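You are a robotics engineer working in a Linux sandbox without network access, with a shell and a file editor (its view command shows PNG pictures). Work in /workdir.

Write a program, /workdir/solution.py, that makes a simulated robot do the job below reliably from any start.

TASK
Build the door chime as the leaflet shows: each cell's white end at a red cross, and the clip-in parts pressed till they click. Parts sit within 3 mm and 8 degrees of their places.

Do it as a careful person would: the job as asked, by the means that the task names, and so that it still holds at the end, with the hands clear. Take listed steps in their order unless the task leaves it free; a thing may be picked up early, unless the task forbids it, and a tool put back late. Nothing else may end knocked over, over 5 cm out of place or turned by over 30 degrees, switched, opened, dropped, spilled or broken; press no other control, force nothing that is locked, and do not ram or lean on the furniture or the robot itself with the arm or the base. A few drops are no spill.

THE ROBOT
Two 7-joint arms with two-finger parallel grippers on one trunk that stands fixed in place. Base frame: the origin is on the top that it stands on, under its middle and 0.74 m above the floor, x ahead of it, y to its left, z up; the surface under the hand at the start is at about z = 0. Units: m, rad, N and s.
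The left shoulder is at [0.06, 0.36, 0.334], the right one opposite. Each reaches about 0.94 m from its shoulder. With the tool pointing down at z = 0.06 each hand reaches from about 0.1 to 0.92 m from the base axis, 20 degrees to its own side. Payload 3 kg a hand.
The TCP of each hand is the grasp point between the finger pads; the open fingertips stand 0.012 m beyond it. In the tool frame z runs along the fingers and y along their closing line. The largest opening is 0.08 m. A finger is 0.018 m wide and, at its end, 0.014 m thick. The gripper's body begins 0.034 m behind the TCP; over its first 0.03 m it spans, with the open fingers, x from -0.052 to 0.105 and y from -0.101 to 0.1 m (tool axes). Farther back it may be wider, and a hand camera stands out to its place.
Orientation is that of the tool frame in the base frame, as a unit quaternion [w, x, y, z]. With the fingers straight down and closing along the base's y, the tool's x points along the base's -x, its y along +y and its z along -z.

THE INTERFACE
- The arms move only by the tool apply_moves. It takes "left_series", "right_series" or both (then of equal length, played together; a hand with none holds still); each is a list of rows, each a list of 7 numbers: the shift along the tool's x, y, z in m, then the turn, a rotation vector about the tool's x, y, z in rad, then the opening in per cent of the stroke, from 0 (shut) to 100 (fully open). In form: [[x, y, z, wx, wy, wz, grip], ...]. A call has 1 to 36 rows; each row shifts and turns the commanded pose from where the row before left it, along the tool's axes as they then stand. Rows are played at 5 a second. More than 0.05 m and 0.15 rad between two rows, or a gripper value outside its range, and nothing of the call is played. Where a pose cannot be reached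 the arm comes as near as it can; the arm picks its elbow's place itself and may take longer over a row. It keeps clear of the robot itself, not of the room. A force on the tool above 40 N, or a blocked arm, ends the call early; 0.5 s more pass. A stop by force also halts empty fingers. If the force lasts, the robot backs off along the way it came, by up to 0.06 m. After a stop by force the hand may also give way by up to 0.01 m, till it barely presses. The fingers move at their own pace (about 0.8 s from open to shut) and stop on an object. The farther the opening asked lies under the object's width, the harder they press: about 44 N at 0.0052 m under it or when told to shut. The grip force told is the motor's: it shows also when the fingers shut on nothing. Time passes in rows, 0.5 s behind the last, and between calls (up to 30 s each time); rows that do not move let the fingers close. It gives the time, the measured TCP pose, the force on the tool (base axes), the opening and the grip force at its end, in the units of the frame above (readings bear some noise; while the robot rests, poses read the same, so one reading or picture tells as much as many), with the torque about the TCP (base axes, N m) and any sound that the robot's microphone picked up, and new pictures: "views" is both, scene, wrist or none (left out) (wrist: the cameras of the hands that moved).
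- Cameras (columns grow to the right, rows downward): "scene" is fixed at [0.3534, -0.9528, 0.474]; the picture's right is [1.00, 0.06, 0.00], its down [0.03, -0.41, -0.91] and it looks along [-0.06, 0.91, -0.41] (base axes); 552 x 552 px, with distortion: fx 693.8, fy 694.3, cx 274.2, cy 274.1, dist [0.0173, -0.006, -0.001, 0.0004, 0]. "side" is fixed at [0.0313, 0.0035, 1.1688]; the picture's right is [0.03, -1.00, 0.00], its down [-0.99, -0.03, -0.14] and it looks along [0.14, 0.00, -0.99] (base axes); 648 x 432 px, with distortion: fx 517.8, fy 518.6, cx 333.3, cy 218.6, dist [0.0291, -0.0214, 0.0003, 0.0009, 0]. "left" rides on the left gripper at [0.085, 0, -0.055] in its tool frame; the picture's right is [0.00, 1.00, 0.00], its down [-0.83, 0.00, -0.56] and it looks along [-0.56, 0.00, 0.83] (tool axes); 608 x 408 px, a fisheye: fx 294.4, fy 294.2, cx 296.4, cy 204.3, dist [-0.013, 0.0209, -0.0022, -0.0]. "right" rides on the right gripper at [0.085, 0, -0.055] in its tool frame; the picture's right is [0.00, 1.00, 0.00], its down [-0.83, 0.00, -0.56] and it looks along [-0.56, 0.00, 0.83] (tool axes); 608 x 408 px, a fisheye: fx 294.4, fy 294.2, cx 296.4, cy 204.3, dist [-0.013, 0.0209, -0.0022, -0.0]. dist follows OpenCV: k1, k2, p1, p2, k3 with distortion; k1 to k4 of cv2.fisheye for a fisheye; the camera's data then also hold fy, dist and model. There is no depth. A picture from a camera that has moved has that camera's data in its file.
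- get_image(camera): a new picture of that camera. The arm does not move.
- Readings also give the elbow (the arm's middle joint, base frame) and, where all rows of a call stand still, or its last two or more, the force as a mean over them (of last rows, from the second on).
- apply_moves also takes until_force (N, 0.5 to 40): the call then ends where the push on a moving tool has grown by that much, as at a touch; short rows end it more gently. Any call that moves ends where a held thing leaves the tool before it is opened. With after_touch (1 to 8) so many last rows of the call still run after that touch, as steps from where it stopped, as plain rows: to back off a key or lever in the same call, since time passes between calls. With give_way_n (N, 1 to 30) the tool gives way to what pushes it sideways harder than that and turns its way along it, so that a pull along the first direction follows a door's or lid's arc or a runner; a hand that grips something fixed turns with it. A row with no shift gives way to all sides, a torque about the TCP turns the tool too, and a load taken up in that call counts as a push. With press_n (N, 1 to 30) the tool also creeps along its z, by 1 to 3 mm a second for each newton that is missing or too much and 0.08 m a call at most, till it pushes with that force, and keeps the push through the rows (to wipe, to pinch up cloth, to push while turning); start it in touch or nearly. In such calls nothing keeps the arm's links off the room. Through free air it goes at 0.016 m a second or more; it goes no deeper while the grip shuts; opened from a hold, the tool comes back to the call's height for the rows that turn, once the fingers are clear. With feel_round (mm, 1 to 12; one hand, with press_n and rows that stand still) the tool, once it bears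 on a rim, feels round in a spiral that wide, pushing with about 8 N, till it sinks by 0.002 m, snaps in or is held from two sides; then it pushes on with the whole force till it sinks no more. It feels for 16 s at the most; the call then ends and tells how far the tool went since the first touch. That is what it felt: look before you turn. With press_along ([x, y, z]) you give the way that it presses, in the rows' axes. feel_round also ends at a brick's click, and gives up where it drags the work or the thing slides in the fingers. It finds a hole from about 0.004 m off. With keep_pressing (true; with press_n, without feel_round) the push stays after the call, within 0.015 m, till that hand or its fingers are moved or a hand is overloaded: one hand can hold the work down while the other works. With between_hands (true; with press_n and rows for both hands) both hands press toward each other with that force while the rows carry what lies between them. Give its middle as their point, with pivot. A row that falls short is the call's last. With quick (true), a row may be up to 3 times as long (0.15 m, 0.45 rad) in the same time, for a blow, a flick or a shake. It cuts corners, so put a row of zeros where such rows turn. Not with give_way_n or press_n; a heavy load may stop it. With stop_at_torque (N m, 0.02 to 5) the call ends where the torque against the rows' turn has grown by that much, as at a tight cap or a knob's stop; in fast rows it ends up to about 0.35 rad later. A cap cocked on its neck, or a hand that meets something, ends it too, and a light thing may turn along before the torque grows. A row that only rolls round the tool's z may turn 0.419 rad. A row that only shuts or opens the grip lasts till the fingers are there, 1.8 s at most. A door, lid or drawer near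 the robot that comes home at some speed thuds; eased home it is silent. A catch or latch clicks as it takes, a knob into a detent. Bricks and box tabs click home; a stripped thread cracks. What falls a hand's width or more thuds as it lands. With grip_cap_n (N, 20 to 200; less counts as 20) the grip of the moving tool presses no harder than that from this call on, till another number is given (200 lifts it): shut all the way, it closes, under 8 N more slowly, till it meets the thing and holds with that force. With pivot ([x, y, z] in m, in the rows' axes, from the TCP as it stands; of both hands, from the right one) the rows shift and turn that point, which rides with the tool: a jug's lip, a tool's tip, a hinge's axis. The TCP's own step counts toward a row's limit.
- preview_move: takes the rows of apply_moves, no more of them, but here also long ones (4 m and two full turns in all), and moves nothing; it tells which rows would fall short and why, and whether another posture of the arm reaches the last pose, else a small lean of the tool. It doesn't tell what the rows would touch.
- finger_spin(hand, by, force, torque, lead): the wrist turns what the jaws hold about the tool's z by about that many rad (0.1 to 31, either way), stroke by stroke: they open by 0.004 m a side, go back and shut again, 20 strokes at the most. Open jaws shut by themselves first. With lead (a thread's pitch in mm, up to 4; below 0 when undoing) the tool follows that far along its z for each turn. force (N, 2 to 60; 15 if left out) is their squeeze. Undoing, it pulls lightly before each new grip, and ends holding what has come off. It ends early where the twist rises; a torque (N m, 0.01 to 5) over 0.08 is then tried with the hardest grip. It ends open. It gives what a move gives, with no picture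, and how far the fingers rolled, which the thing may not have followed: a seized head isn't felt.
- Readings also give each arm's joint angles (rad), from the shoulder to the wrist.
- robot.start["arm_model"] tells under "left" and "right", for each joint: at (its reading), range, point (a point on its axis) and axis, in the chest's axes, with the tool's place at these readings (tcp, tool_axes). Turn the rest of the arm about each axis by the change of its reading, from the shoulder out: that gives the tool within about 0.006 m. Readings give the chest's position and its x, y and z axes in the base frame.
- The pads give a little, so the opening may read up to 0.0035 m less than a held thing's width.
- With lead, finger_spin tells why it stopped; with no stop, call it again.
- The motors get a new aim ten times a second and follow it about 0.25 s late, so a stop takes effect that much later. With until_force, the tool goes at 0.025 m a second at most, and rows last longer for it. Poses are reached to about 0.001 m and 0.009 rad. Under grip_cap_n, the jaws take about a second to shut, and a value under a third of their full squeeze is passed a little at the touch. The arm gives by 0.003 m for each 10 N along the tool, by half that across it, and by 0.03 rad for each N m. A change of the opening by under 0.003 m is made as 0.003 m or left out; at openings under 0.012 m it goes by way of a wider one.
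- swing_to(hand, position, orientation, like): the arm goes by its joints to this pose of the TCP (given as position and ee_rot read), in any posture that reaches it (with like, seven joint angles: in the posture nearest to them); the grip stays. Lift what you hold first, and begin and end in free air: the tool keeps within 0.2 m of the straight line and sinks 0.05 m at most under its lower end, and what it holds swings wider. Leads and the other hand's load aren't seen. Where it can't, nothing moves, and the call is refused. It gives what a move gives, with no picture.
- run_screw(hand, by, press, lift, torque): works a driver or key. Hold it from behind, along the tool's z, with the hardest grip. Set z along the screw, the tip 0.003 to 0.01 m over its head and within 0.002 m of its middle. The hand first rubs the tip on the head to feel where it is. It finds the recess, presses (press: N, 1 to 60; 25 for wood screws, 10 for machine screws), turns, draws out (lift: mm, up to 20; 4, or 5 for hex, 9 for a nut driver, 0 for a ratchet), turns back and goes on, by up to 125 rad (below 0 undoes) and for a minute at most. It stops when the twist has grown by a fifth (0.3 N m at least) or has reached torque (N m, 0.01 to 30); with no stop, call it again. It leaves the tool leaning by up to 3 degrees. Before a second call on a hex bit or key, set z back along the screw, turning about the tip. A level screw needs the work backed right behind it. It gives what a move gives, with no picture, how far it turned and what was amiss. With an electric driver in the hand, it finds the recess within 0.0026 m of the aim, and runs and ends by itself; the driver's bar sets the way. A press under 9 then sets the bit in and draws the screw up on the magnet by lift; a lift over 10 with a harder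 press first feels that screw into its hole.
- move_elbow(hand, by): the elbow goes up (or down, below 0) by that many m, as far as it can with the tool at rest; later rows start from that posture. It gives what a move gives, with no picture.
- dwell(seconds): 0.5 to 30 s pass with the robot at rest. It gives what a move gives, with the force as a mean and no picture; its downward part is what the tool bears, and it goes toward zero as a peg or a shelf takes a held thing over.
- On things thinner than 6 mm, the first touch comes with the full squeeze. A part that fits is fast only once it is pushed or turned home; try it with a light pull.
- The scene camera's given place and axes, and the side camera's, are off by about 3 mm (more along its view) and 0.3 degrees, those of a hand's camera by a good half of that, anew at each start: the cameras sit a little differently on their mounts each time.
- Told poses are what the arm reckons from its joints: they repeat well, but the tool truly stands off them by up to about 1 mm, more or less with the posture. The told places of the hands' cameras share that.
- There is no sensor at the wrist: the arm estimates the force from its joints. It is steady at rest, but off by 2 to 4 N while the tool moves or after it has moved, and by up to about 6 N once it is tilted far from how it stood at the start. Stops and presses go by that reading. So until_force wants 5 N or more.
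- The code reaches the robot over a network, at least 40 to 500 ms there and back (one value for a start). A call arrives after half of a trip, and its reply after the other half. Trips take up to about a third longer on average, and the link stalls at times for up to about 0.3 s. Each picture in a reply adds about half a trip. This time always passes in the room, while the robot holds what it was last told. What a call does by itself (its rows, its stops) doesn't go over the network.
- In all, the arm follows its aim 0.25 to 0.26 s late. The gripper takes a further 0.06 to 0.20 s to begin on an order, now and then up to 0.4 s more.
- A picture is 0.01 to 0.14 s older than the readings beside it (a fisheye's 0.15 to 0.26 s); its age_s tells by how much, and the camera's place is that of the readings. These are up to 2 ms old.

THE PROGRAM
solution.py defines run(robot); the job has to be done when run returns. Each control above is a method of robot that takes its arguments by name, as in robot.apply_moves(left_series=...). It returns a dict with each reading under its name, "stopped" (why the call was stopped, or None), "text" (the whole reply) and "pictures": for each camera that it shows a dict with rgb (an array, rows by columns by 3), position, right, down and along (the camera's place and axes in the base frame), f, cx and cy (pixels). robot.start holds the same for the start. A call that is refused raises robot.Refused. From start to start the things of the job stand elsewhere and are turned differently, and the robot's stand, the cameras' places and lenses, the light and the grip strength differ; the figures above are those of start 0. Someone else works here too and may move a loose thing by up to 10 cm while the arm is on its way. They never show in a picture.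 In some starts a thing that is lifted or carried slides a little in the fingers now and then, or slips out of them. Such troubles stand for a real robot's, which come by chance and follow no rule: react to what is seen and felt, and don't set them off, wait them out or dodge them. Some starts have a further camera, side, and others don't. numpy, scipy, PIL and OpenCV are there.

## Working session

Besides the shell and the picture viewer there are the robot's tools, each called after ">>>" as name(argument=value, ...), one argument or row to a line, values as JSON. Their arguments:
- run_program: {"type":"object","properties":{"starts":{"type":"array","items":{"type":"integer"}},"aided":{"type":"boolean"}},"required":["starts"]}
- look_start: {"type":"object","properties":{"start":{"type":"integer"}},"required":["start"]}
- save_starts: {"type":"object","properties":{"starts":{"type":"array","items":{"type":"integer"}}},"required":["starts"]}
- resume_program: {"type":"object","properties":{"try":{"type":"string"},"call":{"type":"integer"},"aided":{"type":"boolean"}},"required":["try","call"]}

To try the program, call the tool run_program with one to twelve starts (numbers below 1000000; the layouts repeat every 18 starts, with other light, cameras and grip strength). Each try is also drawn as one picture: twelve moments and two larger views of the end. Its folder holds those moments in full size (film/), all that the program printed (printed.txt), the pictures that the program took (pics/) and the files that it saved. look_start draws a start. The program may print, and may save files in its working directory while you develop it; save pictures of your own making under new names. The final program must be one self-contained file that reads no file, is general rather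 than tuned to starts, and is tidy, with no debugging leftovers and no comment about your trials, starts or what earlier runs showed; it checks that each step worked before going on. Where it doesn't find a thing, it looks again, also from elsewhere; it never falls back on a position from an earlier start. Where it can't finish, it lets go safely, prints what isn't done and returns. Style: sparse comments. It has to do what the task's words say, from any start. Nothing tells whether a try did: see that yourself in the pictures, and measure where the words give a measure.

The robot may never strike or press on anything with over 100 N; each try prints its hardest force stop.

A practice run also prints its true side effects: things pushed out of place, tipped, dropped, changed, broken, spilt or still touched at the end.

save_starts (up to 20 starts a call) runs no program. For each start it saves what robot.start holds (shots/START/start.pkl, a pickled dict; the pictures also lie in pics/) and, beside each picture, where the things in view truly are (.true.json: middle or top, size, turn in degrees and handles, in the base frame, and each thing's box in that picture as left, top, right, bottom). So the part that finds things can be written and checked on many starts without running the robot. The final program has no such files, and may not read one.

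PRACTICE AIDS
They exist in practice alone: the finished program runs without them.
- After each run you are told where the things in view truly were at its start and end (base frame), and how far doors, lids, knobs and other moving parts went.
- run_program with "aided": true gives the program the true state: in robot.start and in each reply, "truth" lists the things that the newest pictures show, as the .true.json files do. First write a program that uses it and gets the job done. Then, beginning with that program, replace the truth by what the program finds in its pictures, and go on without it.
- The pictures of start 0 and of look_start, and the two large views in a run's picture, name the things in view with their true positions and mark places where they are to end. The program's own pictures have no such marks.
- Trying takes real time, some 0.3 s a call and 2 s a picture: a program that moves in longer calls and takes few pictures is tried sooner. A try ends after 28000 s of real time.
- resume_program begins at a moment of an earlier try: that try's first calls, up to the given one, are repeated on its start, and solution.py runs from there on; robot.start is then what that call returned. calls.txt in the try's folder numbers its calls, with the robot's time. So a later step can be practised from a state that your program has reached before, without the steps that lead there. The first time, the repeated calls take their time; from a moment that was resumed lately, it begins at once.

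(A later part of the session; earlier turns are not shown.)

```bash
cd /workdir; cat src/a_geom.py src/b_models.py src/d_arm.py src/e_room.py
```

```text
"""Builds the door chime: finds each part with the hand cameras, stands it up and presses it into its place."""
import collections
import contextlib
import functools
import itertools

import cv2
import numpy as np
from scipy.spatial.transform import Rotation

MM = 0.001
DEG = np.pi / 180
EX, EY, EZ = np.eye(3)


# ---------------------------------------------------------------- geometry

def rot(vector):
    return Rotation.from_rotvec(vector).as_matrix()


def frame(place=(0, 0, 0), axes=None):
    pose = np.eye(4)
    pose[:3, 3] = place
    if axes is not None:
        pose[:3, :3] = axes
    return pose


def inverse(pose):
    return frame(-pose[:3, :3].T @ pose[:3, 3], pose[:3, :3].T)


def apply(pose, points):
    return np.asarray(points) @ pose[:3, :3].T + pose[:3, 3]


def shifted(pose, by):
    return frame(by) @ pose


def nudged(pose, step):
    """The pose after a shift (step[:3]) and a turn about its own origin (step[3:]), both in outer axes."""
    return frame(pose[:3, 3] + step[:3], rot(step[3:]) @ pose[:3, :3])


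def step_between(start, end):
    turn = Rotation.from_matrix(end[:3, :3] @ start[:3, :3].T).as_rotvec()
    return np.r_[end[:3, 3] - start[:3, 3], turn]


def gap(start, end):
    step = step_between(start, end)
    return np.linalg.norm(step[:3]), np.linalg.norm(step[3:])


def yawed(yaw, axes=np.eye(3)):
    return rot(yaw * EZ) @ axes


def unit(vectors):
    return vectors / (np.linalg.norm(vectors, axis=-1, keepdims=True) + 1e-12)


class Prism:
    """A convex outline drawn out along one axis; sizes in mm. The outline's axes follow that axis cyclically."""

    def __init__(self, outline, axis, span, paint, traced=True, solid=True):
        outline = np.array(outline, float)
        count = len(outline)
        ends = [np.roll(np.c_[np.full(count, end), outline], axis, 1) for end in span]
        self.corners = np.vstack(ends) * MM
        this, after = np.arange(count), (np.arange(count) + 1) % count
        self.edges = self.corners[np.r_[np.c_[this, after], np.c_[this, after] + count, np.c_[this, this + count]]]
        along = np.eye(3)[axis]
        normals = np.vstack([unit(np.cross(self.corners[after] - self.corners[this], along)), along, along])
        on_plane = self.corners[np.r_[this, 0, count]]
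        normals *= np.sign(np.sum(normals * (on_plane - self.corners.mean(0)), 1))[:, None]
        self.planes = np.c_[normals, np.sum(normals * on_plane, 1)]
        self.paint, self.traced, self.solid = paint, traced, solid


def block(x, y, z, paint, **options):
    return Prism([(x[0], y[0]), (x[1], y[0]), (x[1], y[1]), (x[0], y[1])], 2, z, paint, **options)


def rod(axis, middle, radius, span, paint, sides=20, **options):
    angles = (np.arange(sides) + 0.5) * 2 * np.pi / sides
    outline = np.c_[np.cos(angles), np.sin(angles)] * radius * 2 / (1 + np.cos(np.pi / sides)) + middle
    return Prism(outline, axis, span, paint, **options)


def about(half, middle=0.0):
    return middle - half, middle + half


class Shape:
    """A rigid thing made of prisms, whose edges are cut off by the bevel (mm)."""

    def __init__(self, prisms, bevel=0.0):
        self.prisms, self.bevel = prisms, bevel * MM
        sizes = [len(prism.planes) for prism in prisms]
        self.first, self.owner = np.cumsum([0] + sizes[:-1]), np.repeat(np.arange(len(prisms)), sizes)
        self.planes = np.vstack([prism.planes for prism in prisms])
        self.paint = np.repeat([PAINTS.index(prism.paint) for prism in prisms], sizes)
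        self.corners = np.vstack([prism.corners for prism in prisms])
        self.bounds = np.array([(prism.corners.min(0), prism.corners.max(0)) for prism in prisms if prism.solid])
        self.middle = (self.corners.min(0) + self.corners.max(0)) / 2
        self.radius = np.linalg.norm(self.corners - self.middle, axis=1).max()

    def edge_points(self, spacing):
        """Points on the traced edges, and the edges' directions there."""
        edges = np.vstack([prism.edges for prism in self.prisms if prism.traced])
        runs = edges[:, 1] - edges[:, 0]
        counts = np.round(np.linalg.norm(runs, axis=1) / spacing + 0.2).astype(int)
        which = np.repeat(np.arange(len(edges)), counts)
        share = (np.arange(len(which)) - np.repeat(np.cumsum(counts) - counts, counts) + 0.5) / counts[which]
        return edges[which, 0] + runs[which] * share[:, None], unit(runs[which])

    def cast(self, origin, rays):
        """How far each ray goes till it meets the shape, and the face that it meets."""
        depth, face = np.full(len(rays), np.inf), np.zeros(len(rays), int)
        near = np.flatnonzero(np.linalg.norm(np.cross(rays, self.middle - origin), axis=1) < self.radius)
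        for chunk in np.array_split(near, len(near) // 2000 + 1):
            slope = rays[chunk] @ self.planes[:, :3].T + 1e-12
            reach = (self.planes[:, 3] - self.planes[:, :3] @ origin) / slope
            entering = np.where(slope < 0, reach, -np.inf)
            enter = np.maximum.reduceat(entering, self.first, axis=1)
            leave = np.minimum.reduceat(np.where(slope > 0, reach, np.inf), self.first, axis=1)
            enter = np.where((enter < leave) & (enter > 0), enter, np.inf)
            depth[chunk] = enter.min(1)
            face[chunk] = np.where(self.owner == enter.argmin(1)[:, None], entering, -np.inf).argmax(1)
        return depth, face


# ---------------------------------------------------------------- the kit and the hand (sizes in mm)

# Each paint as seen on a top face and on a side face, with the picture balanced on the table's wood.
COLOURS = {
    "unknown": ((128, 128, 128), (128, 128, 128)), "wood": ((170, 130, 80), (95, 68, 34)),
    "mat": ((45, 85, 65), (28, 50, 35)), "white": ((225, 215, 192), (135, 116, 90)),
    "grey": ((86, 88, 90), (42, 32, 25)), "black": ((34, 31, 32), (27, 18, 7)),
    "red": ((188, 58, 24), (102, 26, 3)), "green": ((37, 123, 54), (21, 62, 11)),
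    "yellow": ((218, 167, 18), (146, 104, 3)), "blue": ((27, 83, 163), (24, 45, 82)),
    "copper": ((185, 84, 17), (118, 48, 3)), "brass": ((200, 150, 25), (120, 75, 12)),
    "steel": ((175, 165, 160), (108, 78, 34)),
}
PAINTS = list(COLOURS)
UNKNOWN, WOOD, MAT, WHITE, GREY = range(5)
SHADES = np.array(list(COLOURS.values()), float)
CAMERA = frame((0.085, 0, -0.055), rot(-34.3 * DEG * EY) @ rot(90 * DEG * EZ))
FINGERTIP = 12.3 * MM
PLATE_TOP = 7 * MM
RACK_FLOOR, TRAY_FLOOR = 6 * MM, 4 * MM


def pocket(u, v, half_u, half_v, rim=6.0, lined=True):
    prisms = []
    for side in (1, -1):
        profile = [(0, 0), (2.6, 0), (2.6, rim), (1.5, rim), (0, rim - 1.5)]
        prisms.append(Prism([(v + side * (half_v + out), z) for out, z in profile], 0, about(half_u + 2.6, u), "white"))
        prisms.append(Prism([(z, u + side * (half_u + out)) for out, z in profile], 1, about(half_v + 2.6, v), "white"))
    return prisms + lined * [block(about(half_u, u), about(half_v, v), (0, rim - 1.5), "grey", solid=False)]


def plate_shape():
    arc = [(112 + 8 * np.cos(angle), 84 + 8 * np.sin(angle)) for angle in np.radians([0, 30, 60, 90])]
    half = arc + [(-x, y) for x, y in arc[::-1]]
    prisms = [Prism(half + [(-x, -y) for x, y in half], 2, (-3, 0), "white"),
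              block(about(142), about(107), (-7, -5), "mat", traced=False, solid=False),
              block(about(7, 83), about(4.6), (0, 27), "white"), block(about(4, 83), about(2.5), (27, 36), "white")]
    for u, v, half_u, half_v in [(-79, 0, 12, 30), (-27, 0, 12, 30), (19, 0, 7, 24), (0, 77, 31, 10), (0, -77, 42, 10)]:
        prisms += pocket(u, v, half_u + 0.3, half_v + 0.3)
    for side in (1, -1):
        prisms += pocket(side * 46.9, 50, 8.3, 9.3) + pocket(side * 55.2, -50, 8.3, 9.3) + pocket(83, side * 21, 25.5, 13.3, 9.0, False)
        prisms += [block(about(3, side * u), about(5, v), (0, 18), "white") for u, v in ((89, 50), (104, -50))]
        prisms += [block(about(0.5, 83 + end), about(5, side * 21), (8, 18), "steel", traced=False) for end in (26.4, -26.4)]
        for u, half_u, half_v, paint in ((15, 6.9, 1.8, "red"), (15, 1.8, 6.9, "red"), (-15, 6, 1.8, "black")):
            prisms.append(block(about(half_u, 83 + side * u), about(half_v, side * 21), (0, 0.05), paint, solid=False))
    return Shape(prisms)


def hand_shape(opening):
    """The hand with some margin, as it hides things from its own camera."""
    half = opening / 2 / MM
    prisms = [block(about(27), about(104), (-110, -32), "unknown")]
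    for side in (1, -1):
        prisms.append(block(about(10.5), (side * (half - 1), side * (half + 15)), (-6.5, 14), "unknown"))
        shank = [(side * (half + y), z) for y, z in ((2, -5), (16, 2), (29, -24), (29, -34), (8, -34))]
        prisms.append(Prism(shank, 0, about(12), "unknown"))
    return Shape(prisms)


class Kind:
    """A sort of part. Its origin is the middle of its underside as it sits in the chime.

    body: the half sizes of the box in which the fingers take it; rests: the axes that may point up, the likeliest
    first; seat_grip: the closing axis and the height of the grasp point for putting it in; let_go: how far above
    its seat it is released."""

    def __init__(self, name, prisms, paint, body, rests, seat_grip, bevel=0.0, reversible=True, clips=True, let_go=0.0):
        self.name, self.shape, self.paint, self.clips = name, Shape(prisms, bevel), PAINTS.index(paint), clips
        self.body = np.array(body) * MM
        self.centre = self.body[2] * EZ
        self.rests, self.seat_axis, self.seat_height = rests, seat_grip[0], seat_grip[1] * MM
        self.let_go = let_go * MM
        self.top = max(high[2] for low, high in self.shape.bounds if low[1] < 14 * MM and high[1] > -14 * MM)
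        self.twins = [np.eye(4)] + reversible * [frame(axes=yawed(np.pi))]

    def resting(self, up, yaw, place, floor=0.0):
        """Its pose with that axis up and its centre over the place."""
        along = EX if abs(up[0]) < 0.5 else EY
        axes = yawed(yaw, np.array([along, np.cross(up, along), up]))
        height = floor + self.centre @ up - (self.shape.corners @ up).min()
        return frame(np.r_[place[:2], height] - axes @ self.centre, axes)


def resonator(name, half):
    prisms = [block(about(half), about(10), (0, 34), "grey"), rod(1, (22, 0), 7.5, about(10.05), "black", solid=False)]
    return Kind(name, prisms, "grey", (half, 10, 17), (EY, EZ, EX, -EZ), (1, 26), 0.85)


def tone_bar(name, half, paint):
    return Kind(name, [block(about(half), about(1.5), (0, 26), paint)], paint, (half, 1.5, 13), (EY,), (1, 30), clips=False, let_go=6)


COIL = Kind("coil", [block(about(12), about(30), (0, 6.6), "black"), rod(1, (20, 0), 11.4, about(22), "copper"),
                     block(about(11.8), (22, 26), (6.6, 32.5), "black"), block(about(11.8), (-26, -22), (6.6, 32.5), "black"),
                     rod(1, (20, 0), 2.3, about(42), "steel", 8, traced=False)],
            "copper", (12, 26, 16.25), (EX, EZ, -EZ), (0, 24))
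TERMINAL = Kind("terminal block", [block(about(7), about(24), (0, 20), "green")]
                + [rod(2, (0, y), 3.7, (20, 22), "steel", 10, traced=False) for y in (-15, 0, 15)],
                "green", (7, 24, 11), (EX, EZ, -EZ, EY), (0, 20.5), 0.5)
CELL = Kind("cell", [rod(0, (0, 13), 13, (-24.6, 11.5), "blue", 24), rod(0, (0, 13), 13, (11.5, 24.3), "white", 24)],
            "blue", (25, 13, 13), (EZ, EX, -EX), (0, 32), 0.5, reversible=False, clips=False)
STRAP = Kind("strap", [block(about(9), (side * 2.8, side * 32), (0, 12), "yellow") for side in (1, -1)]
             + [block((side * 4.3, side * 9), about(2.8), (0, 12), "yellow") for side in (1, -1)],
             "yellow", (9, 32, 6), (EZ, EX, EY), (0, 14.5), 0.4)
MOUNT = Kind("bar mount", [block(about(8), about(9), (0, 11), "red")]
             + [Prism([(side * y, z) for y, z in ((1.75, 11), (9, 11), (9, 23), (3.75, 23), (1.75, 21))], 0, about(8), "red")
                for side in (1, -1)],
             "red", (8, 9, 11.5), (EX, EZ, EY, -EZ), (0, 21))
SHORT_RESONATOR, LONG_RESONATOR = resonator("short resonator", 31), resonator("long resonator", 42)
SHORT_BAR, LONG_BAR = tone_bar("short tone bar", 85, "steel"), tone_bar("long tone bar", 100, "brass")
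BARS = (SHORT_BAR, LONG_BAR)
PLATE = plate_shape()
LEAFLET = Shape([Prism([(0, 0), (193, 0), (145, 265)], 0, about(210), "unknown")])

# The leaflet's steps in order: the part, its place on the plate and its turn there.
STEPS = [(kind, frame(np.array(place) * MM, yawed(turn))) for kind, place, turn in [
    (COIL, (-79, 0, 0), 0), (COIL, (-27, 0, 0), 0), (TERMINAL, (19, 0, 0), 0),
    (CELL, (83, 21, 0), 0), (CELL, (83, -21, 0), np.pi), (STRAP, (83, 0, 27), 0),
    (LONG_RESONATOR, (0, -77, 0), 0), (SHORT_RESONATOR, (0, 77, 0), 0),
    (MOUNT, (55.2, -50, 0), 0), (MOUNT, (-55.2, -50, 0), 0), (MOUNT, (46.9, 50, 0), 0), (MOUNT, (-46.9, 50, 0), 0),
    (LONG_BAR, (0, -50, 11), 0), (SHORT_BAR, (0, 50, 11), 0)]]
KIT = collections.Counter(kind for kind, _ in STEPS)


# ---------------------------------------------------------------- the arms' kinematics

LINKS = [frame((length, -np.sin(twist) * offset, np.cos(twist) * offset), rot(twist * EX)) for length, offset, twist in zip(
    (0, 0, 0, 0.0825, -0.0825, 0, 0.088), (0.334, 0, 0.316, 0, 0.384, 0, 0), np.array([0, -1, 1, 1, -1, 1, 1]) * np.pi / 2)]
FLANGE = frame((0, 0, 0.207), rot(np.pi * EZ))
ZERO = np.array([0, 0, 0, 0, 0, np.pi, 0])
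STRETCHED, FOLDED = -0.65, -2.84  # The elbow's limit, and the tightest bend at which a swing may end.
DOWN = np.diag([-1.0, 1.0, -1.0])


def spun(angles):
    """Turns about z, as poses."""
    poses = np.zeros(np.shape(angles) + (4, 4)) + np.eye(4)
    poses[..., 0, 0] = poses[..., 1, 1] = np.cos(angles)
    poses[..., 1, 0], poses[..., 0, 1] = np.sin(angles), -np.sin(angles)
    return poses


def twist(angles):
    """Above 0 where the elbow is swung far out or the wrist is turned over."""
    return (np.abs(angles[..., [1, 2, 4]]) - (1.5, 1.6, 1.8)).max(-1)


class Chain:
    """One arm's joints. Angles are those of the link table; readings() gives them as the robot counts them."""

    def __init__(self, side, model):
        mirror = 1 if side == "right" else -1
        self.base = frame((0.06, -0.36 * mirror, 0))
        self.signs = np.array([mirror, 1, mirror, -1, mirror, -1, mirror])
        self.low, self.high = np.sort(self.angles(np.transpose(model["range"])), 0)
        self.high[3] = STRETCHED

    def angles(self, readings):
        return ZERO + self.signs * np.asarray(readings)

    def readings(self, angles):
        return ((angles - ZERO) * self.signs).tolist()

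    def links(self, angles):
        """The poses of the seven links and of the tool."""
        pose, poses, turns = self.base, [], spun(angles)
        for joint, link in enumerate(LINKS):
            pose = pose @ link @ turns[..., joint, :, :]
            poses.append(pose)
        return np.stack(poses + [pose @ FLANGE], -3)

    def outward(self, place):
        return unit((place - self.base[:3, 3]) * [1, 1, 0])

    def slack(self, angles):
        return np.minimum(angles - self.low, self.high - angles).min(-1)

    def postures(self, tool, count=72):
        """All postures that reach a pose of the tool, sampled over the last joint."""
        q7 = np.tile(np.linspace(self.low[6], self.high[6], count), 2)
        wrist = inverse(self.base) @ tool @ inverse(FLANGE) @ spun(-q7) @ inverse(LINKS[6])
        back = np.einsum("nij,ni->nj", wrist[:, :3, :3], LINKS[0][:3, 3] - wrist[:, :3, 3])
        upper, fore = np.hypot(0.316, 0.0825), np.hypot(0.384, 0.0825)
        with np.errstate(invalid="ignore"):
            inner = np.arccos((upper ** 2 + fore ** 2 - np.sum(back ** 2, 1)) / (2 * upper * fore))
            q4 = inner - np.pi - np.arctan2(0.0825, 0.316) - np.arctan2(0.0825, 0.384)
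            forearm = LINKS[2] @ LINKS[3] @ spun(q4) @ LINKS[4]
            shoulder = -np.einsum("nij,ni->nj", forearm[:, :3, :3], forearm[:, :3, 3])
            q6 = np.arctan2(back[:, 0], back[:, 1]) + np.repeat([1, -1], count) * np.arccos(shoulder[:, 2] / np.hypot(*back.T[:2]))
        q6 = (q6 - self.low[5]) % (2 * np.pi) + self.low[5]
        seen = np.einsum("nij,nj->ni", (LINKS[5] @ spun(q6))[:, :3, :3], back) * shoulder[:, :1]
        q5 = -np.arctan2(seen[:, 1], seen[:, 0])
        rest = LINKS[3] @ spun(q4) @ LINKS[4] @ spun(q5) @ LINKS[5] @ spun(q6)
        axes = wrist[:, :3, :3] @ rest[:, :3, :3].transpose(0, 2, 1)
        angles = np.vstack([np.c_[np.arctan2(way * axes[:, 1, 2], way * axes[:, 0, 2]), way * np.arccos(np.clip(axes[:, 2, 2], -1, 1)),
                                  np.arctan2(way * axes[:, 2, 1], -way * axes[:, 2, 0]), q4, q5, q6, q7] for way in (1, -1)])
        return angles[self.slack(angles) > 0]

    def follow(self, angles, tool):
        """The nearest postures that reach a pose close by."""
        for _ in range(3):
            poses = self.links(angles)
            here, axes = poses[:, 7], poses[:, :7, :3, 2]
            slopes = np.concatenate([np.cross(axes, here[:, None, :3, 3] - poses[:, :7, :3, 3]), axes], 2)
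            miss = np.c_[tool[:3, 3] - here[:, :3, 3], 0.5 * np.cross(here[:, :3, :3], tool[None, :3, :3], axis=1).sum(2)]
            pull = np.linalg.solve(slopes.transpose(0, 2, 1) @ slopes + 1e-4 * np.eye(6), miss[..., None])
            angles = angles + (slopes @ pull)[..., 0]
        return angles


# ---------------------------------------------------------------- keeping clear of things

class Boxes:
    """Oriented boxes: their centres, their axes (as rows) and their half sizes."""

    def __init__(self, centres, axes, halves):
        self.centres, self.axes, self.halves = centres, axes, halves

    @staticmethod
    def around(bounds, pose=np.eye(4), margin=0.0):
        bounds = np.array(bounds, float).reshape(-1, 2, 3)
        return Boxes(apply(pose, bounds.mean(1)), np.tile(pose[:3, :3].T, (len(bounds), 1, 1)), np.ptp(bounds, axis=1) / 2 + margin)

    def __add__(self, other):
        return Boxes(np.r_[self.centres, other.centres], np.r_[self.axes, other.axes], np.r_[self.halves, other.halves])

    def __getitem__(self, which):
        return Boxes(self.centres[which], self.axes[which], self.halves[which])

    def carried(self, poses):
        """The boxes at each of the poses, one set after the other."""
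        turns = poses[:, :3, :3].transpose(0, 2, 1)
        return Boxes((self.centres @ turns + poses[:, None, :3, 3]).reshape(-1, 3),
                     (self.axes @ turns[:, None]).reshape(-1, 3, 3), np.tile(self.halves, (len(poses), 1)))

    def distances(self, points):
        local = points @ self.axes.reshape(-1, 3).T - np.einsum("mij,mj->mi", self.axes, self.centres).ravel()
        return np.linalg.norm(np.maximum(np.abs(local).reshape(len(points), -1, 3) - self.halves, 0), axis=-1)

    def lowest(self, up=EZ):
        return self.centres @ up - np.sum(np.abs(self.axes @ up) * self.halves, 1)

    def gaps(self, other):
        """For each box, a lower bound on its distance from the other boxes, up to 4 cm."""
        gaps = np.full(len(self.centres), 0.04)
        near = other.distances(self.centres) - np.linalg.norm(self.halves, axis=1)[:, None] < 0.04
        mine, theirs = np.nonzero(near)
        a, b = self[mine], other[theirs]
        axes = np.concatenate([a.axes, b.axes, unit(np.cross(a.axes[:, :, None], b.axes[:, None]) + 1e-6).reshape(-1, 9, 3)], 1)
        reach = sum(np.abs(axes @ boxes.axes.transpose(0, 2, 1)) @ boxes.halves[..., None] for boxes in (a, b))
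        np.minimum.at(gaps, mine, (np.abs(axes @ (b.centres - a.centres)[..., None]) - reach).max(1)[:, 0])
        return gaps


@functools.lru_cache(64)
def hand_boxes(opening):
    half = opening / 2 / MM
    bounds = [((-30, -104, -105), (30, 104, -34)), ((-52, -18, -82), (0, 18, -44)),
              ((0, -20, -88), (75, 20, -55)), ((70, -22, -85), (99, 22, -49))]
    for side in (1, -1):
        for width, inner, outer, back, tip in ((9, 0, 14.2, 4, 12.3), (9.5, 0, 17, -3, 4), (11, 0, 22, -13, -3), (12, 3, 29, -34, -13)):
            bounds.append(((-width, side * (half + inner), back), (width, side * (half + outer), tip)))
    return Boxes.around(np.array(bounds) * MM)


# The arm as spheres: link (from the shoulder out), place on that link, radius.
SPHERES = np.array([
    (0, 0, -80, 0, 62), (0, 0, -30, 0, 62), (0, 0, 0, -120, 62), (0, 0, 0, -170, 62),
    (1, 0, 0, 30, 62), (1, 0, 0, 80, 62), (1, 0, -120, 0, 62), (1, 0, -170, 0, 62),
    (2, 0, 0, -60, 55), (2, 0, 0, -100, 62), (2, 80, 60, 0, 57), (2, 80, 20, 0, 57),
    (3, 0, 0, 20, 57), (3, 0, 0, 60, 57), (3, -80, 95, 0, 62), (3, -80, 60, 0, 57),
    (4, 0, 0, -220, 62), (4, 0, 50, -180, 52), (4, 0, 80, -130, 38), (4, 0, 88, -70, 38), (4, 0, 35, 0, 58), (4, 0, 75, 0, 58),
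    (5, 0, 0, 0, 60), (5, 85, 30, 0, 52), (5, 85, -10, 0, 52), (6, 0, 0, 75, 48), (6, 42, 42, 80, 28), (6, 42, -42, 80, 28)])
SPHERE_LINKS, RADII = SPHERES[:, 0], SPHERES[:, 4] * MM


def column(place, radius, height):
    spoke = Boxes.around([((-radius, -0.414 * radius, 0), (radius, 0.414 * radius, height))])
    return spoke.carried(np.array([frame(place, yawed(yaw)) for yaw in np.radians([0, 45, 90, 135])]))


TRUNK = Boxes.around([((-0.15, -0.028, 0.084), (0.066, 0.028, 0.1)), ((-0.025, -0.025, 0), (0.025, 0.025, 1.2))]
                     + [((-0.1, y - 0.095, 0), (0.075, y + 0.095, 0.06)) for y in (0.36, -0.36)])
TRUNK = sum([column((0.06, y, 0), *size) for y in (0.36, -0.36) for size in ((0.078, 0.06), (0.066, 0.14))], TRUNK + column((0, 0, 0), 0.047, 0.07))


def spheres(links):
    links = links[:, SPHERE_LINKS]
    return np.einsum("nsij,sj->nsi", links[..., :3, :3], SPHERES[:, 1:4] * MM) + links[..., :3, 3]


def way_out(pose):
    """The way in which a tool gets into the open: up, or away from an arm's base where it is close to one."""
    away = min((pose[:3, 3] - (0.06, y, pose[2, 3]) for y in (0.36, -0.36)), key=np.linalg.norm)
    return unit(unit(away) + 0.4 * EZ) if np.linalg.norm(away) < 0.23 and pose[2, 3] < 0.25 else EZ


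class Room:
    """What one arm has to keep clear of: small things in detail and in bulk, large things, and the other arm.

    A plan keeps more in hand than the move needs: slack at the joints' ends, and spare room round the links."""

    def __init__(self, chain, detail, bulk, large, other_links, planning):
        self.chain, self.other = chain, spheres(other_links[None])[0]
        self.slack, self.spare = (0.07, 0.01) if planning else (0.035, 0.006)
        large = large + TRUNK + hand_boxes(0.08)[:4].carried(other_links[None, 7])
        large = Boxes(large.centres, large.axes, large.halves + 5 * MM)
        self.detail, self.bulk = detail + large, bulk + large

    def tool_gaps(self, tools, boxes):
        boxes = boxes.carried(tools)
        return np.minimum(boxes.gaps(self.detail), boxes.lowest()).reshape(len(tools), -1).min(1)

    def arm_gaps(self, angles, hand):
        """For each posture, the spare room between the links and things, and between the arm and the robot itself."""
        links = self.chain.links(angles)
        centres, count = spheres(links), len(angles)
        outer, inner = SPHERE_LINKS >= 2, SPHERE_LINKS <= 1
        moving = centres[:, outer]
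        things = np.minimum(self.bulk.distances(moving.reshape(-1, 3)).min(1).reshape(count, -1), moving[..., 2]) - RADII[outer]
        other = np.linalg.norm(centres[:, 4:, None] - self.other, axis=-1) - RADII[4:, None] - RADII - 0.01
        own = np.linalg.norm(centres[:, -10:, None] - centres[:, None, inner], axis=-1) - RADII[-10:, None] - RADII[inner]
        around = np.concatenate([centres[:, inner], np.broadcast_to(self.other, centres.shape)], 1)
        local = (around - links[:, None, 7, :3, 3]) @ links[:, 7, :3, :3]
        tool = hand.distances(local.reshape(-1, 3)).min(1).reshape(count, -1) - np.r_[RADII[inner], RADII]
        robot = np.min([gaps.reshape(count, -1).min(1) for gaps in (other, own, tool)], 0)
        return np.c_[things.min(1), robot] - self.spare
```

```bash
cd /workdir; cat src/f_move.py src/g_grips.py
```

```text
# ---------------------------------------------------------------- moving an arm

BERTH = 0.028
HOME = np.array([0, -0.45, 0, -2.35, 0, 1.9, 0])


class Trouble(Exception):
    """A step did not go as planned."""


def line(start, end, step=0.015, turn=0.07, extra_roll=0.0, bulge=(0, 0, 0), ease=False):
    """Poses from start (left out) to end; the roll about the tool's z may go the long way round."""
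    *_, z, w = Rotation.from_matrix(start[:3, :3].T @ end[:3, :3]).as_quat(canonical=True)
    roll = 2 * np.arctan2(z, w) + extra_roll
    lean = Rotation.from_matrix(start[:3, :3].T @ end[:3, :3] @ rot(-roll * EZ)).as_rotvec()
    shift = end[:3, 3] - start[:3, 3]
    length = max((np.linalg.norm(shift) + 4 * np.linalg.norm(bulge)) / step, np.hypot(np.linalg.norm(lean), roll) / turn)
    count = int(length * (1.6 if ease else 1)) + 1
    shares = np.arange(1, count + 1) / count
    if ease:
        shares = (1 - np.cos(np.pi * shares)) / 2
    poses = np.tile(np.eye(4), (count, 1, 1))
    poses[:, :3, :3] = start[:3, :3] @ rot(np.outer(shares, lean)) @ rot(np.outer(shares, roll * EZ))
    poses[:, :3, 3] = start[:3, 3] + np.outer(shares, shift) + np.outer(4 * shares * (1 - shares), bulge)
    return poses


def trace(room, starts, poses, hand, jump=0.3):
    """Follows the poses from each posture, as the robot's controller does; tells how many poses each one gets through."""
    chain, angles, path = room.chain, starts, []
    for pose in poses:
        angles = chain.follow(angles, pose)
        path.append(angles)
    path = np.stack(path, 1)
    slack = np.minimum(room.slack, chain.slack(starts) - 0.01)[:, None]
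    least = np.minimum(0, room.arm_gaps(starts, hand) - MM)[:, None].repeat(len(poses), 1)
    fine = (chain.slack(path) > slack) & (np.abs(np.diff(path, axis=1, prepend=starts[:, None])).max(2) < jump)
    fine = np.logical_and.accumulate(fine, 1)
    if fine.any():
        fine[fine] = np.all(room.arm_gaps(path[fine], hand) > least[fine], 1)
    return path, np.logical_and.accumulate(fine, 1).sum(1)


def way_clear(room, start, way, length, boxes):
    """Poses along that way, as far as the boxes touch nothing and end no more hemmed in than they began."""
    poses = line(start, shifted(start, length * way))
    first, *gaps = room.tool_gaps(np.concatenate([start[None], poses]), boxes)
    gaps = np.array(gaps[:np.argmin(np.r_[gaps, -1] > min(0, first - MM))])
    return poses[:np.max(np.flatnonzero(gaps > min(0.025, first - MM)), initial=-1) + 1]


def way_into_open(chain, pose, elbow):
    """The direction and the length of a move after which the arm can swing."""
    if way_out(pose)[2] == 1 and elbow < FOLDED + 0.04:
        return unit(chain.outward(pose[:3, 3]) + EZ), 0.13
    return way_out(pose), 0.09


def entries(room, goal, rise, hand, near=HOME, easy=False, every=3):
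    """Postures in the open from which the arm can go to the rise above the goal, and straight down to it.

    easy: only such as are neither twisted nor close to the robot itself, and only if there are several."""
    chain = room.chain
    angles = chain.postures(goal)
    angles = angles[(chain.slack(angles) > room.slack + 0.04) & ~(easy & (twist(angles) > 0))]
    if not len(angles) or (easy and hand.carried(goal[None]).gaps(TRUNK).min() < BERTH + 5 * MM):
        return []
    hover = shifted(goal, rise * EZ)
    upward = line(goal, hover)
    if room.tool_gaps(upward, hand).min() <= 0:
        return []
    poses = np.concatenate([upward, way_clear(room, hover, *way_into_open(chain, hover, angles[:, 3].min()), hand)])
    gaps = room.arm_gaps(angles, hand)
    costs = (np.abs(angles - near) + np.abs(angles - HOME) * [1, 0, 2, 0, 1, 0, 0.3]).sum(1)
    costs -= 8 * np.minimum(chain.slack(angles), 0.3) + 80 * np.minimum(gaps, (0.04, 0.06)).sum(1)
    roomy = np.all(gaps > (6 * MM, BERTH), 1) & (twist(angles) <= 0)
    for chosen in [roomy, ~roomy & (gaps.min(1) > 0)][:2 - easy]:
        starts = angles[chosen][np.argsort(costs[chosen])[::every]]
        if len(starts):
            paths, counts = trace(room, starts, poses, hand, 0.15)
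            enough = max(len(upward), counts.max() - 2)
            ends = [path[count - 1] for path, count in zip(paths, counts) if count >= enough]
            ends = [end for end in ends if end[3] > FOLDED and not (easy and twist(end) > 0)]
            if len(ends) > easy:
                return ends
    return []


def joint_route(room, start, goals, hand, load, random, direct=True):
    """Postures to swing through, found by growing trees from both ends."""
    chain, goals = room.chain, goals[::len(goals) // 6 + 1]
    ends = np.array([start, goals[0]])
    gaps = np.r_[room.tool_gaps(chain.links(ends)[:, 7], load).min(), room.arm_gaps(ends, hand).min(0)]
    margin, *least = np.min([(0.03, 0.01, BERTH + 0.01), 0.8 * gaps, gaps - 2 * MM], 0)

    def free(first, second):
        path = np.linspace(first, second, int(np.abs(second - first).max() / 0.05) + 2)
        return np.all(room.arm_gaps(path, hand) > least) and room.tool_gaps(chain.links(path)[:, 7], load).min() > margin

    for goal in goals[:3 * direct]:
        if free(start, goal):
            return [goal]
    trees = [[[start]], [[goal] for goal in goals]]
    for attempt in range(1000):
        side = attempt % 2
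        branch = trees[side][int(random.random() ** 2 * len(trees[side]))]
        aim = np.where(random.random(7) < 0.5, HOME, trees[1 - side][0][0]) + random.normal(0, 0.4, 7)
        share = random.uniform(0, 0.7, 7) * (1 if attempt < 60 else random.uniform(0.1, 1))
        via = np.clip(branch[-1] + share * (aim - branch[-1]), chain.low + 0.1, chain.high - 0.1)
        via[3] = max(via[3], FOLDED)
        if not free(branch[-1], via):
            continue
        trees[side].append(branch + [via])
        for other in sorted(trees[1 - side], key=lambda other: np.abs(other[-1] - via).max())[:2]:
            if free(via, other[-1]):
                route = branch + [via] + other[::-1]
                return (route[::-1] if side else route)[1:]
    return None


class Arm:
    """One arm: its readings, its camera, and moves that keep clear of a room."""

    def __init__(self, robot, side):
        self.robot, self.side = robot, side
        self.chain = Chain(side, robot.start["arm_model"][side])
        self.mount = CAMERA
        self.parking = np.array([0.9 if side == "left" else -0.9, -0.45, 0, -2.2, 0, 1.75, 0])
        self.opening, self.held, self.clicked = 0.08, None, False
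        self.random = np.random.default_rng(0)
        self.take(robot.start)

    def take(self, reply):
        def reading(name):
            return np.array(reply[f"{self.side}_{name}"], float)
        self.pose = frame(reading("position"), Rotation.from_quat(np.roll(reading("ee_rot"), -1)).as_matrix())
        self.angles, self.width = self.chain.angles(reading("joint angles")), float(reading("width"))
        heard = str(reply.get("heard"))
        self.clicked = (self.clicked or "snap" in heard or "click" in heard) and "pop" not in heard
        return reply

    def parked(self):
        return gap(self.pose, self.chain.links(self.parking)[7])[0] < 0.03

    def strain(self, places):
        return np.abs(np.linalg.norm(places[..., :2] - self.chain.base[:2, 3], axis=-1) - 0.43)

    def boxes(self):
        """The hand, and the hand with what it holds."""
        hand = hand_boxes(max(self.width, self.opening))
        return hand, hand + Boxes.around(self.held.kind.shape.bounds, self.held.in_hand) if self.held else hand

    def series(self, poses):
        """The rows that take the tool through the poses."""
        grip = float(np.clip(self.opening / 0.08, 0, 1)) * 100
        steps = [step_between(np.eye(4), inverse(last) @ pose) for last, pose in zip([self.pose, *poses], poses)]
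        return [[*step.round(6).tolist(), grip] for step in steps]

    def play(self, poses, look=False, **options):
        """Takes the tool through the poses, and stops where the robot stops it; look: with a picture at the end."""
        rows = self.series(list(poses) + look * [poses[-1]])
        for first in range(0, len(rows), 36):
            views = "wrist" if look and first + 36 >= len(rows) else "none"
            try:
                reply = self.take(self.robot.apply_moves(**{f"{self.side}_series": rows[first:first + 36]}, views=views, **options))
            except self.robot.Refused as refusal:
                raise Trouble(f"the {self.side} arm cannot make that move: {refusal}") from None
            if reply["stopped"]:
                break
        return reply

    def glide(self, poses, look=False, **options):
        reply = self.play(poses, look, **options)
        if reply["stopped"]:
            raise Trouble(f"the {self.side} arm stopped: {reply['stopped']}")
        return self.view(reply) if look else None

    def view(self, reply):
        return View(reply["pictures"][self.side], self.pose, self.width, self.mount)

    def rise(self, height, opening=None, look=False):
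        """Goes straight up, after the fingers have gone to that opening."""
        poses = list(line(self.pose, shifted(self.pose, height * EZ), 0.03, ease=True))
        if opening is not None:
            self.opening, poses = opening, [self.pose] + poses
        return self.glide(poses, look)

    def leave(self, opening):
        """Opens the fingers and draws them back along themselves."""
        self.opening = opening
        self.glide([self.pose, *line(self.pose, self.pose @ frame(-0.09 * EZ), 0.03, ease=True)])

    def draw_back(self):
        """Goes up and then toward the shoulder, away from whatever stands at the back of the table."""
        high = shifted(self.pose, max(0.36 - self.pose[2, 3], 0) * EZ)
        inward = (self.chain.base[:3, 3] - high[:3, 3]) * [1, 1, 0]
        back = shifted(high, inward * np.clip((0.46 - high[0, 3]) / inward[0], 0, 1))
        self.glide([*line(self.pose, high, 0.03), *line(high, back, 0.04)])

    def swing(self, angles, stride=0.9):
        for posture in np.linspace(self.angles, angles, int(np.abs(angles - self.angles).max() / stride) + 2)[1:]:
            tool = self.chain.links(posture)[7]
            try:
                reply = self.take(self.robot.swing_to(
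                    hand=self.side, position=tool[:3, 3].tolist(), like=self.chain.readings(posture),
                    orientation=np.roll(Rotation.from_matrix(tool[:3, :3]).as_quat(), 1).tolist()))
            except self.robot.Refused as refusal:
                note('   refused', self.side, self.angles.round(2).tolist(), posture.round(2).tolist(), refusal)
                return stride > 0.3 and self.swing(angles, stride / 2)
            if reply["stopped"]:
                raise Trouble(f"the {self.side} arm stopped: {reply['stopped']}")
        return True

    def preview(self, poses):
        """What the robot itself says about going through the poses."""
        try:
            return self.robot.preview_move(**{f"{self.side}_series": self.series(poses)})["text"]
        except self.robot.Refused as refusal:
            return str(refusal)

    def straight_way(self, room, hover, goal):
        """Poses that lead to the hover without a change of posture, and leave the way down to the goal open."""
        hand, load = self.boxes()
        margin = min(0.015, 0.8 * room.tool_gaps(np.array([self.pose, hover]), load).min())
        outward = self.chain.outward((self.pose[:3, 3] + hover[:3, 3]) / 2)
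        for step, up, out in ((0.045, 0, 0), (0.02, 0, 0), (0.045, 0.04, 0), (0.045, 0.1, 0.04), (0.045, 0.05, 0.12)):
            for extra_roll in (0, 2 * np.pi, -2 * np.pi):
                poses = line(self.pose, hover, step, 3.1 * step, extra_roll, up * EZ + out * outward, ease=True)
                if len(poses) > 68 or room.tool_gaps(poses, load).min() <= margin:
                    continue
                whole = np.concatenate([poses, line(hover, goal)])
                (path,), (count,) = trace(room, self.angles[None], whole, hand)
                if count < len(whole) or (twist(path).max() > 0.2 and gap(self.pose, hover)[0] > 0.11):
                    continue
                poses = poses[::-2][::-1]
                near_base = min(way_out(pose)[2] for pose in whole) < 1 or room.arm_gaps(path, hand)[:, 1].min() < BERTH
                if not near_base or "fall short" not in self.preview([*poses, goal]):
                    return poses
                note('   preview', self.preview([*poses, goal]))
        return None

    def back_off(self, room, way, length):
        """Goes that way as far as there is room, up to the length."""
        hand, load = self.boxes()
        poses = way_clear(room, self.pose, way, length, load)
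        count = trace(room, self.angles[None], poses, hand)[1][0] if len(poses) > 1 else 0
        if count > 1:
            self.glide(line(self.pose, poses[count - 1], 0.03, ease=True))

    def swing_clear(self, room, goals):
        """Gets the tool into the open and swings to one of the postures; where the robot refuses that, by another route."""
        for level in (0.19, 0.3, 0.4, 0.4) if goals else ():
            way, length = way_into_open(self.chain, self.pose, self.angles[3])
            if way[2] < 1:
                self.back_off(room, way, length)
            self.back_off(room, EZ, np.clip(level - self.pose[2, 3], 0, 0.15))
            route = joint_route(room, self.angles, goals, *self.boxes(), self.random, direct=level < 0.4)
            if route and all(self.swing(posture) for posture in route):
                return
        raise Trouble(f"no way for the {self.side} arm")

    def travel(self, room, goal, rise=0.0):
        """Goes to a pose the rise above the goal, in a posture from which the goal can be reached; gives the view there."""
        hover = shifted(goal, rise * EZ)
        for attempt in range(4):
            way = self.straight_way(room, hover, goal)
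            if way is None:
                postures = entries(room, goal, rise, self.boxes()[0], self.angles, every=1)
                self.swing_clear(room, postures[attempt * len(postures) // 4:])
                way = self.straight_way(room, hover, goal)
            if way is not None:
                view = self.glide(way, look=True, quick=True)
                if np.dot(gap(self.pose, hover), (1, 0.2)) < 0.012:
                    return view
        raise Trouble(f"no way for the {self.side} arm")

    def lower(self, goal, force=7.0, slowly=0.0):
        """Goes over the goal and down to it, the last stretch slowly, unless it meets something."""
        height = self.pose[2, 3] - goal[2, 3]
        over, low = (shifted(goal, min(rest, height) * EZ) for rest in (max(height - 0.01, slowly), slowly))
        stretches = [(self.pose, over, 0.005), (over, low, 0.005), (low, goal, 0.0017)]
        poses = [pose for start, end, step in stretches if max(gap(start, end)) > 1e-5 for pose in line(start, end, step, 0.03)]
        reply = self.play(poses or [goal], until_force=force)
        if self.held and "left the tool" in str(reply["stopped"]):
            raise Trouble(f"the {self.held.kind.name} has slipped out of the fingers")


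# ---------------------------------------------------------------- ways to hold a part

AXES = [sign * axis for axis in np.eye(3) for sign in (1, -1)]
PAD = np.stack(np.meshgrid(np.linspace(-8, 8, 7), 0, np.linspace(-4, 11.5, 11)), -1).reshape(-1, 3) * MM
SKEWS = sorted(itertools.product((0, 20, -20, -28, 35, -35, 44, 52), (0, 15, -15, 30, -30, 37, -37), (0, 9, -9, 18, -18)),
               key=lambda skew: np.abs(skew) @ (0.3, 1, 2.5))


def squared(kind, pose, across):
    """What becomes of the tool's pose in a part's frame when the pads shut and turn the part square to themselves."""
    squaring = Rotation.align_vectors([across], [pose[:3, 1]])[0].as_matrix()
    offset = squaring @ (pose[:3, 3] - kind.centre)
    return frame(kind.centre + offset - across * (offset @ across), squaring @ pose[:3, :3])


def span(kind, across, axes):
    """The opening at which pads that stand askew to a part first meet it."""
    x, y, z = np.abs(across @ axes)
    return 2 * kind.body @ np.abs(across) / y + 0.018 * x + 0.008 * z


class Grip:
    """A pose of the tool in a part's frame, the part's axis between the pads, its width there, and how far to open for it."""

    def __init__(self, kind, pose, across, opening):
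        self.pose, self.across, self.shut = pose, across, squared(kind, pose, across)
        self.width, self.span, self.opening = 2 * kind.body @ np.abs(across), span(kind, across, pose[:3, :3]), min(opening, 0.08)


def up_axis(pose):
    return max(AXES, key=lambda axis: pose[2, :3] @ axis)


def tool_axes(closing, back):
    return np.c_[np.cross(back, closing), closing, -back]


def best_hold(kind, across, axes, ups, play):
    """The grip with these tool axes that has the most pad on the part and keeps the hand off the table under each up axis."""
    half, slant, width = kind.body @ np.abs(across), across @ axes[:, 1], span(kind, across, axes)
    steps = np.stack(np.meshgrid(np.arange(-14, 15, 1.5), 0, np.arange(-30, 5)), -1).reshape(-1, 3) * MM @ axes.T
    steps -= np.outer((steps + 0.008 * axes[:, 2]) @ across / slant, axes[:, 1])
    hand = hand_boxes(min(width + play, 0.08))
    for up in ups:
        steps = steps[(kind.centre + steps) @ up + hand.lowest(axes.T @ up).min() > (kind.shape.corners @ up).min() + 1.8 * MM]
    pads = steps[:, None] + PAD @ axes.T
    faces = np.array([pads + ((side * half - pads @ across) / slant)[..., None] * axes[:, 1] for side in (1, -1)])
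    overlap = np.all(np.abs(faces) <= kind.body + 1e-6, (0, 3)).mean(1)
    own = Boxes.around(kind.shape.bounds)
    for index in np.argsort(4 * np.linalg.norm(steps, axis=1) - overlap):
        if overlap[index] < 0.2 or width > 0.074:
            break
        pose = frame(kind.centre + steps[index], axes)
        if hand_boxes(width + 6 * MM).carried(pose[None]).gaps(own).min() > 1.4 * MM:
            return Grip(kind, pose, across, width + play)
    return None


@functools.cache
def turning_grips(kind, up, new_up):
    """Grips that pick a part up with one axis up and put it down with another; the tool leans between the two."""
    up, new_up = np.array(up), np.array(new_up)
    grips = [best_hold(kind, across, tool_axes(across, np.cos(lean) * up + np.sin(lean) * new_up), (up, new_up), 0.012)
             for lean in np.radians([35, 55, 45]) for across in AXES if abs(up @ new_up) + abs(across @ up) + abs(across @ new_up) < 0.5]
    return [grip for grip in grips if grip]


@functools.cache
def shifting_grips(kind, up, skew):
    """Grips that only move a part; skew: the tool's lean, and how far it is turned and tipped against the part's sides."""
    up, (lean, turn, tip) = np.array(up), np.radians(skew)
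    grips = [best_hold(kind, across, rot(turn * up) @ rot(tip * np.cross(across, up)) @ rot(lean * across) @ tool_axes(across, up), (up,), 0.009)
             for across in AXES if abs(across @ up) < 0.5]
    return [grip for grip in grips if grip]


def table_grips(kind, up, new_up):
    if up @ new_up < 0.5:
        return turning_grips(kind, tuple(up), tuple(new_up))
    return (grip for skew in SKEWS for grip in shifting_grips(kind, tuple(up), skew))


@functools.cache
def turns_needed(kind, up, limit=2):
    """How many quarter turns stand a part up; 9 if there is no way."""
    if up[2] > 0.5:
        return 0
    if limit == 0 or not any(rest @ twin[:3, :3] @ up > 0.5 for rest in kind.rests for twin in kind.twins):
        return 9
    return min([1 + turns_needed(kind, tuple(axis), limit - 1) for axis in AXES if turning_grips(kind, up, tuple(axis))] + [9])


def edge_grips(kind, pose):
    """Grips on the long edges of a bar that lies flat, near one end; the fingertips go well past it, or down to the table."""
    for opening, aside, across in itertools.product((0.04, 0.033), (0.062, 0.073, kind.body[0] - 0.009), (EZ, -EZ)):
        tips = frame(kind.centre, tool_axes(across, EY)) @ frame(aside * EX)
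        depth = np.clip((pose @ tips)[2, 3] + 0.8 * MM, 2.3 * MM, 6 * MM)
        yield Grip(kind, tips @ frame((depth - FINGERTIP) * EZ), across, opening)


@functools.cache
def seat_grips(kind):
    """Grips from straight above for putting a part in. A bar is taken so that the camera sees its near end."""
    across, width = np.eye(3)[kind.seat_axis], 2 * kind.body[kind.seat_axis]
    asides = (0, 3 * MM, -3 * MM) if kind is MOUNT else (kind.body[0] - 0.075,) if kind in BARS else (0,)
    return [Grip(kind, frame(kind.seat_height * EZ, tool_axes(sign * across, EZ)) @ frame(aside * EX), sign * across, width + 0.012)
            for aside in asides for sign in (1, -1)]
```

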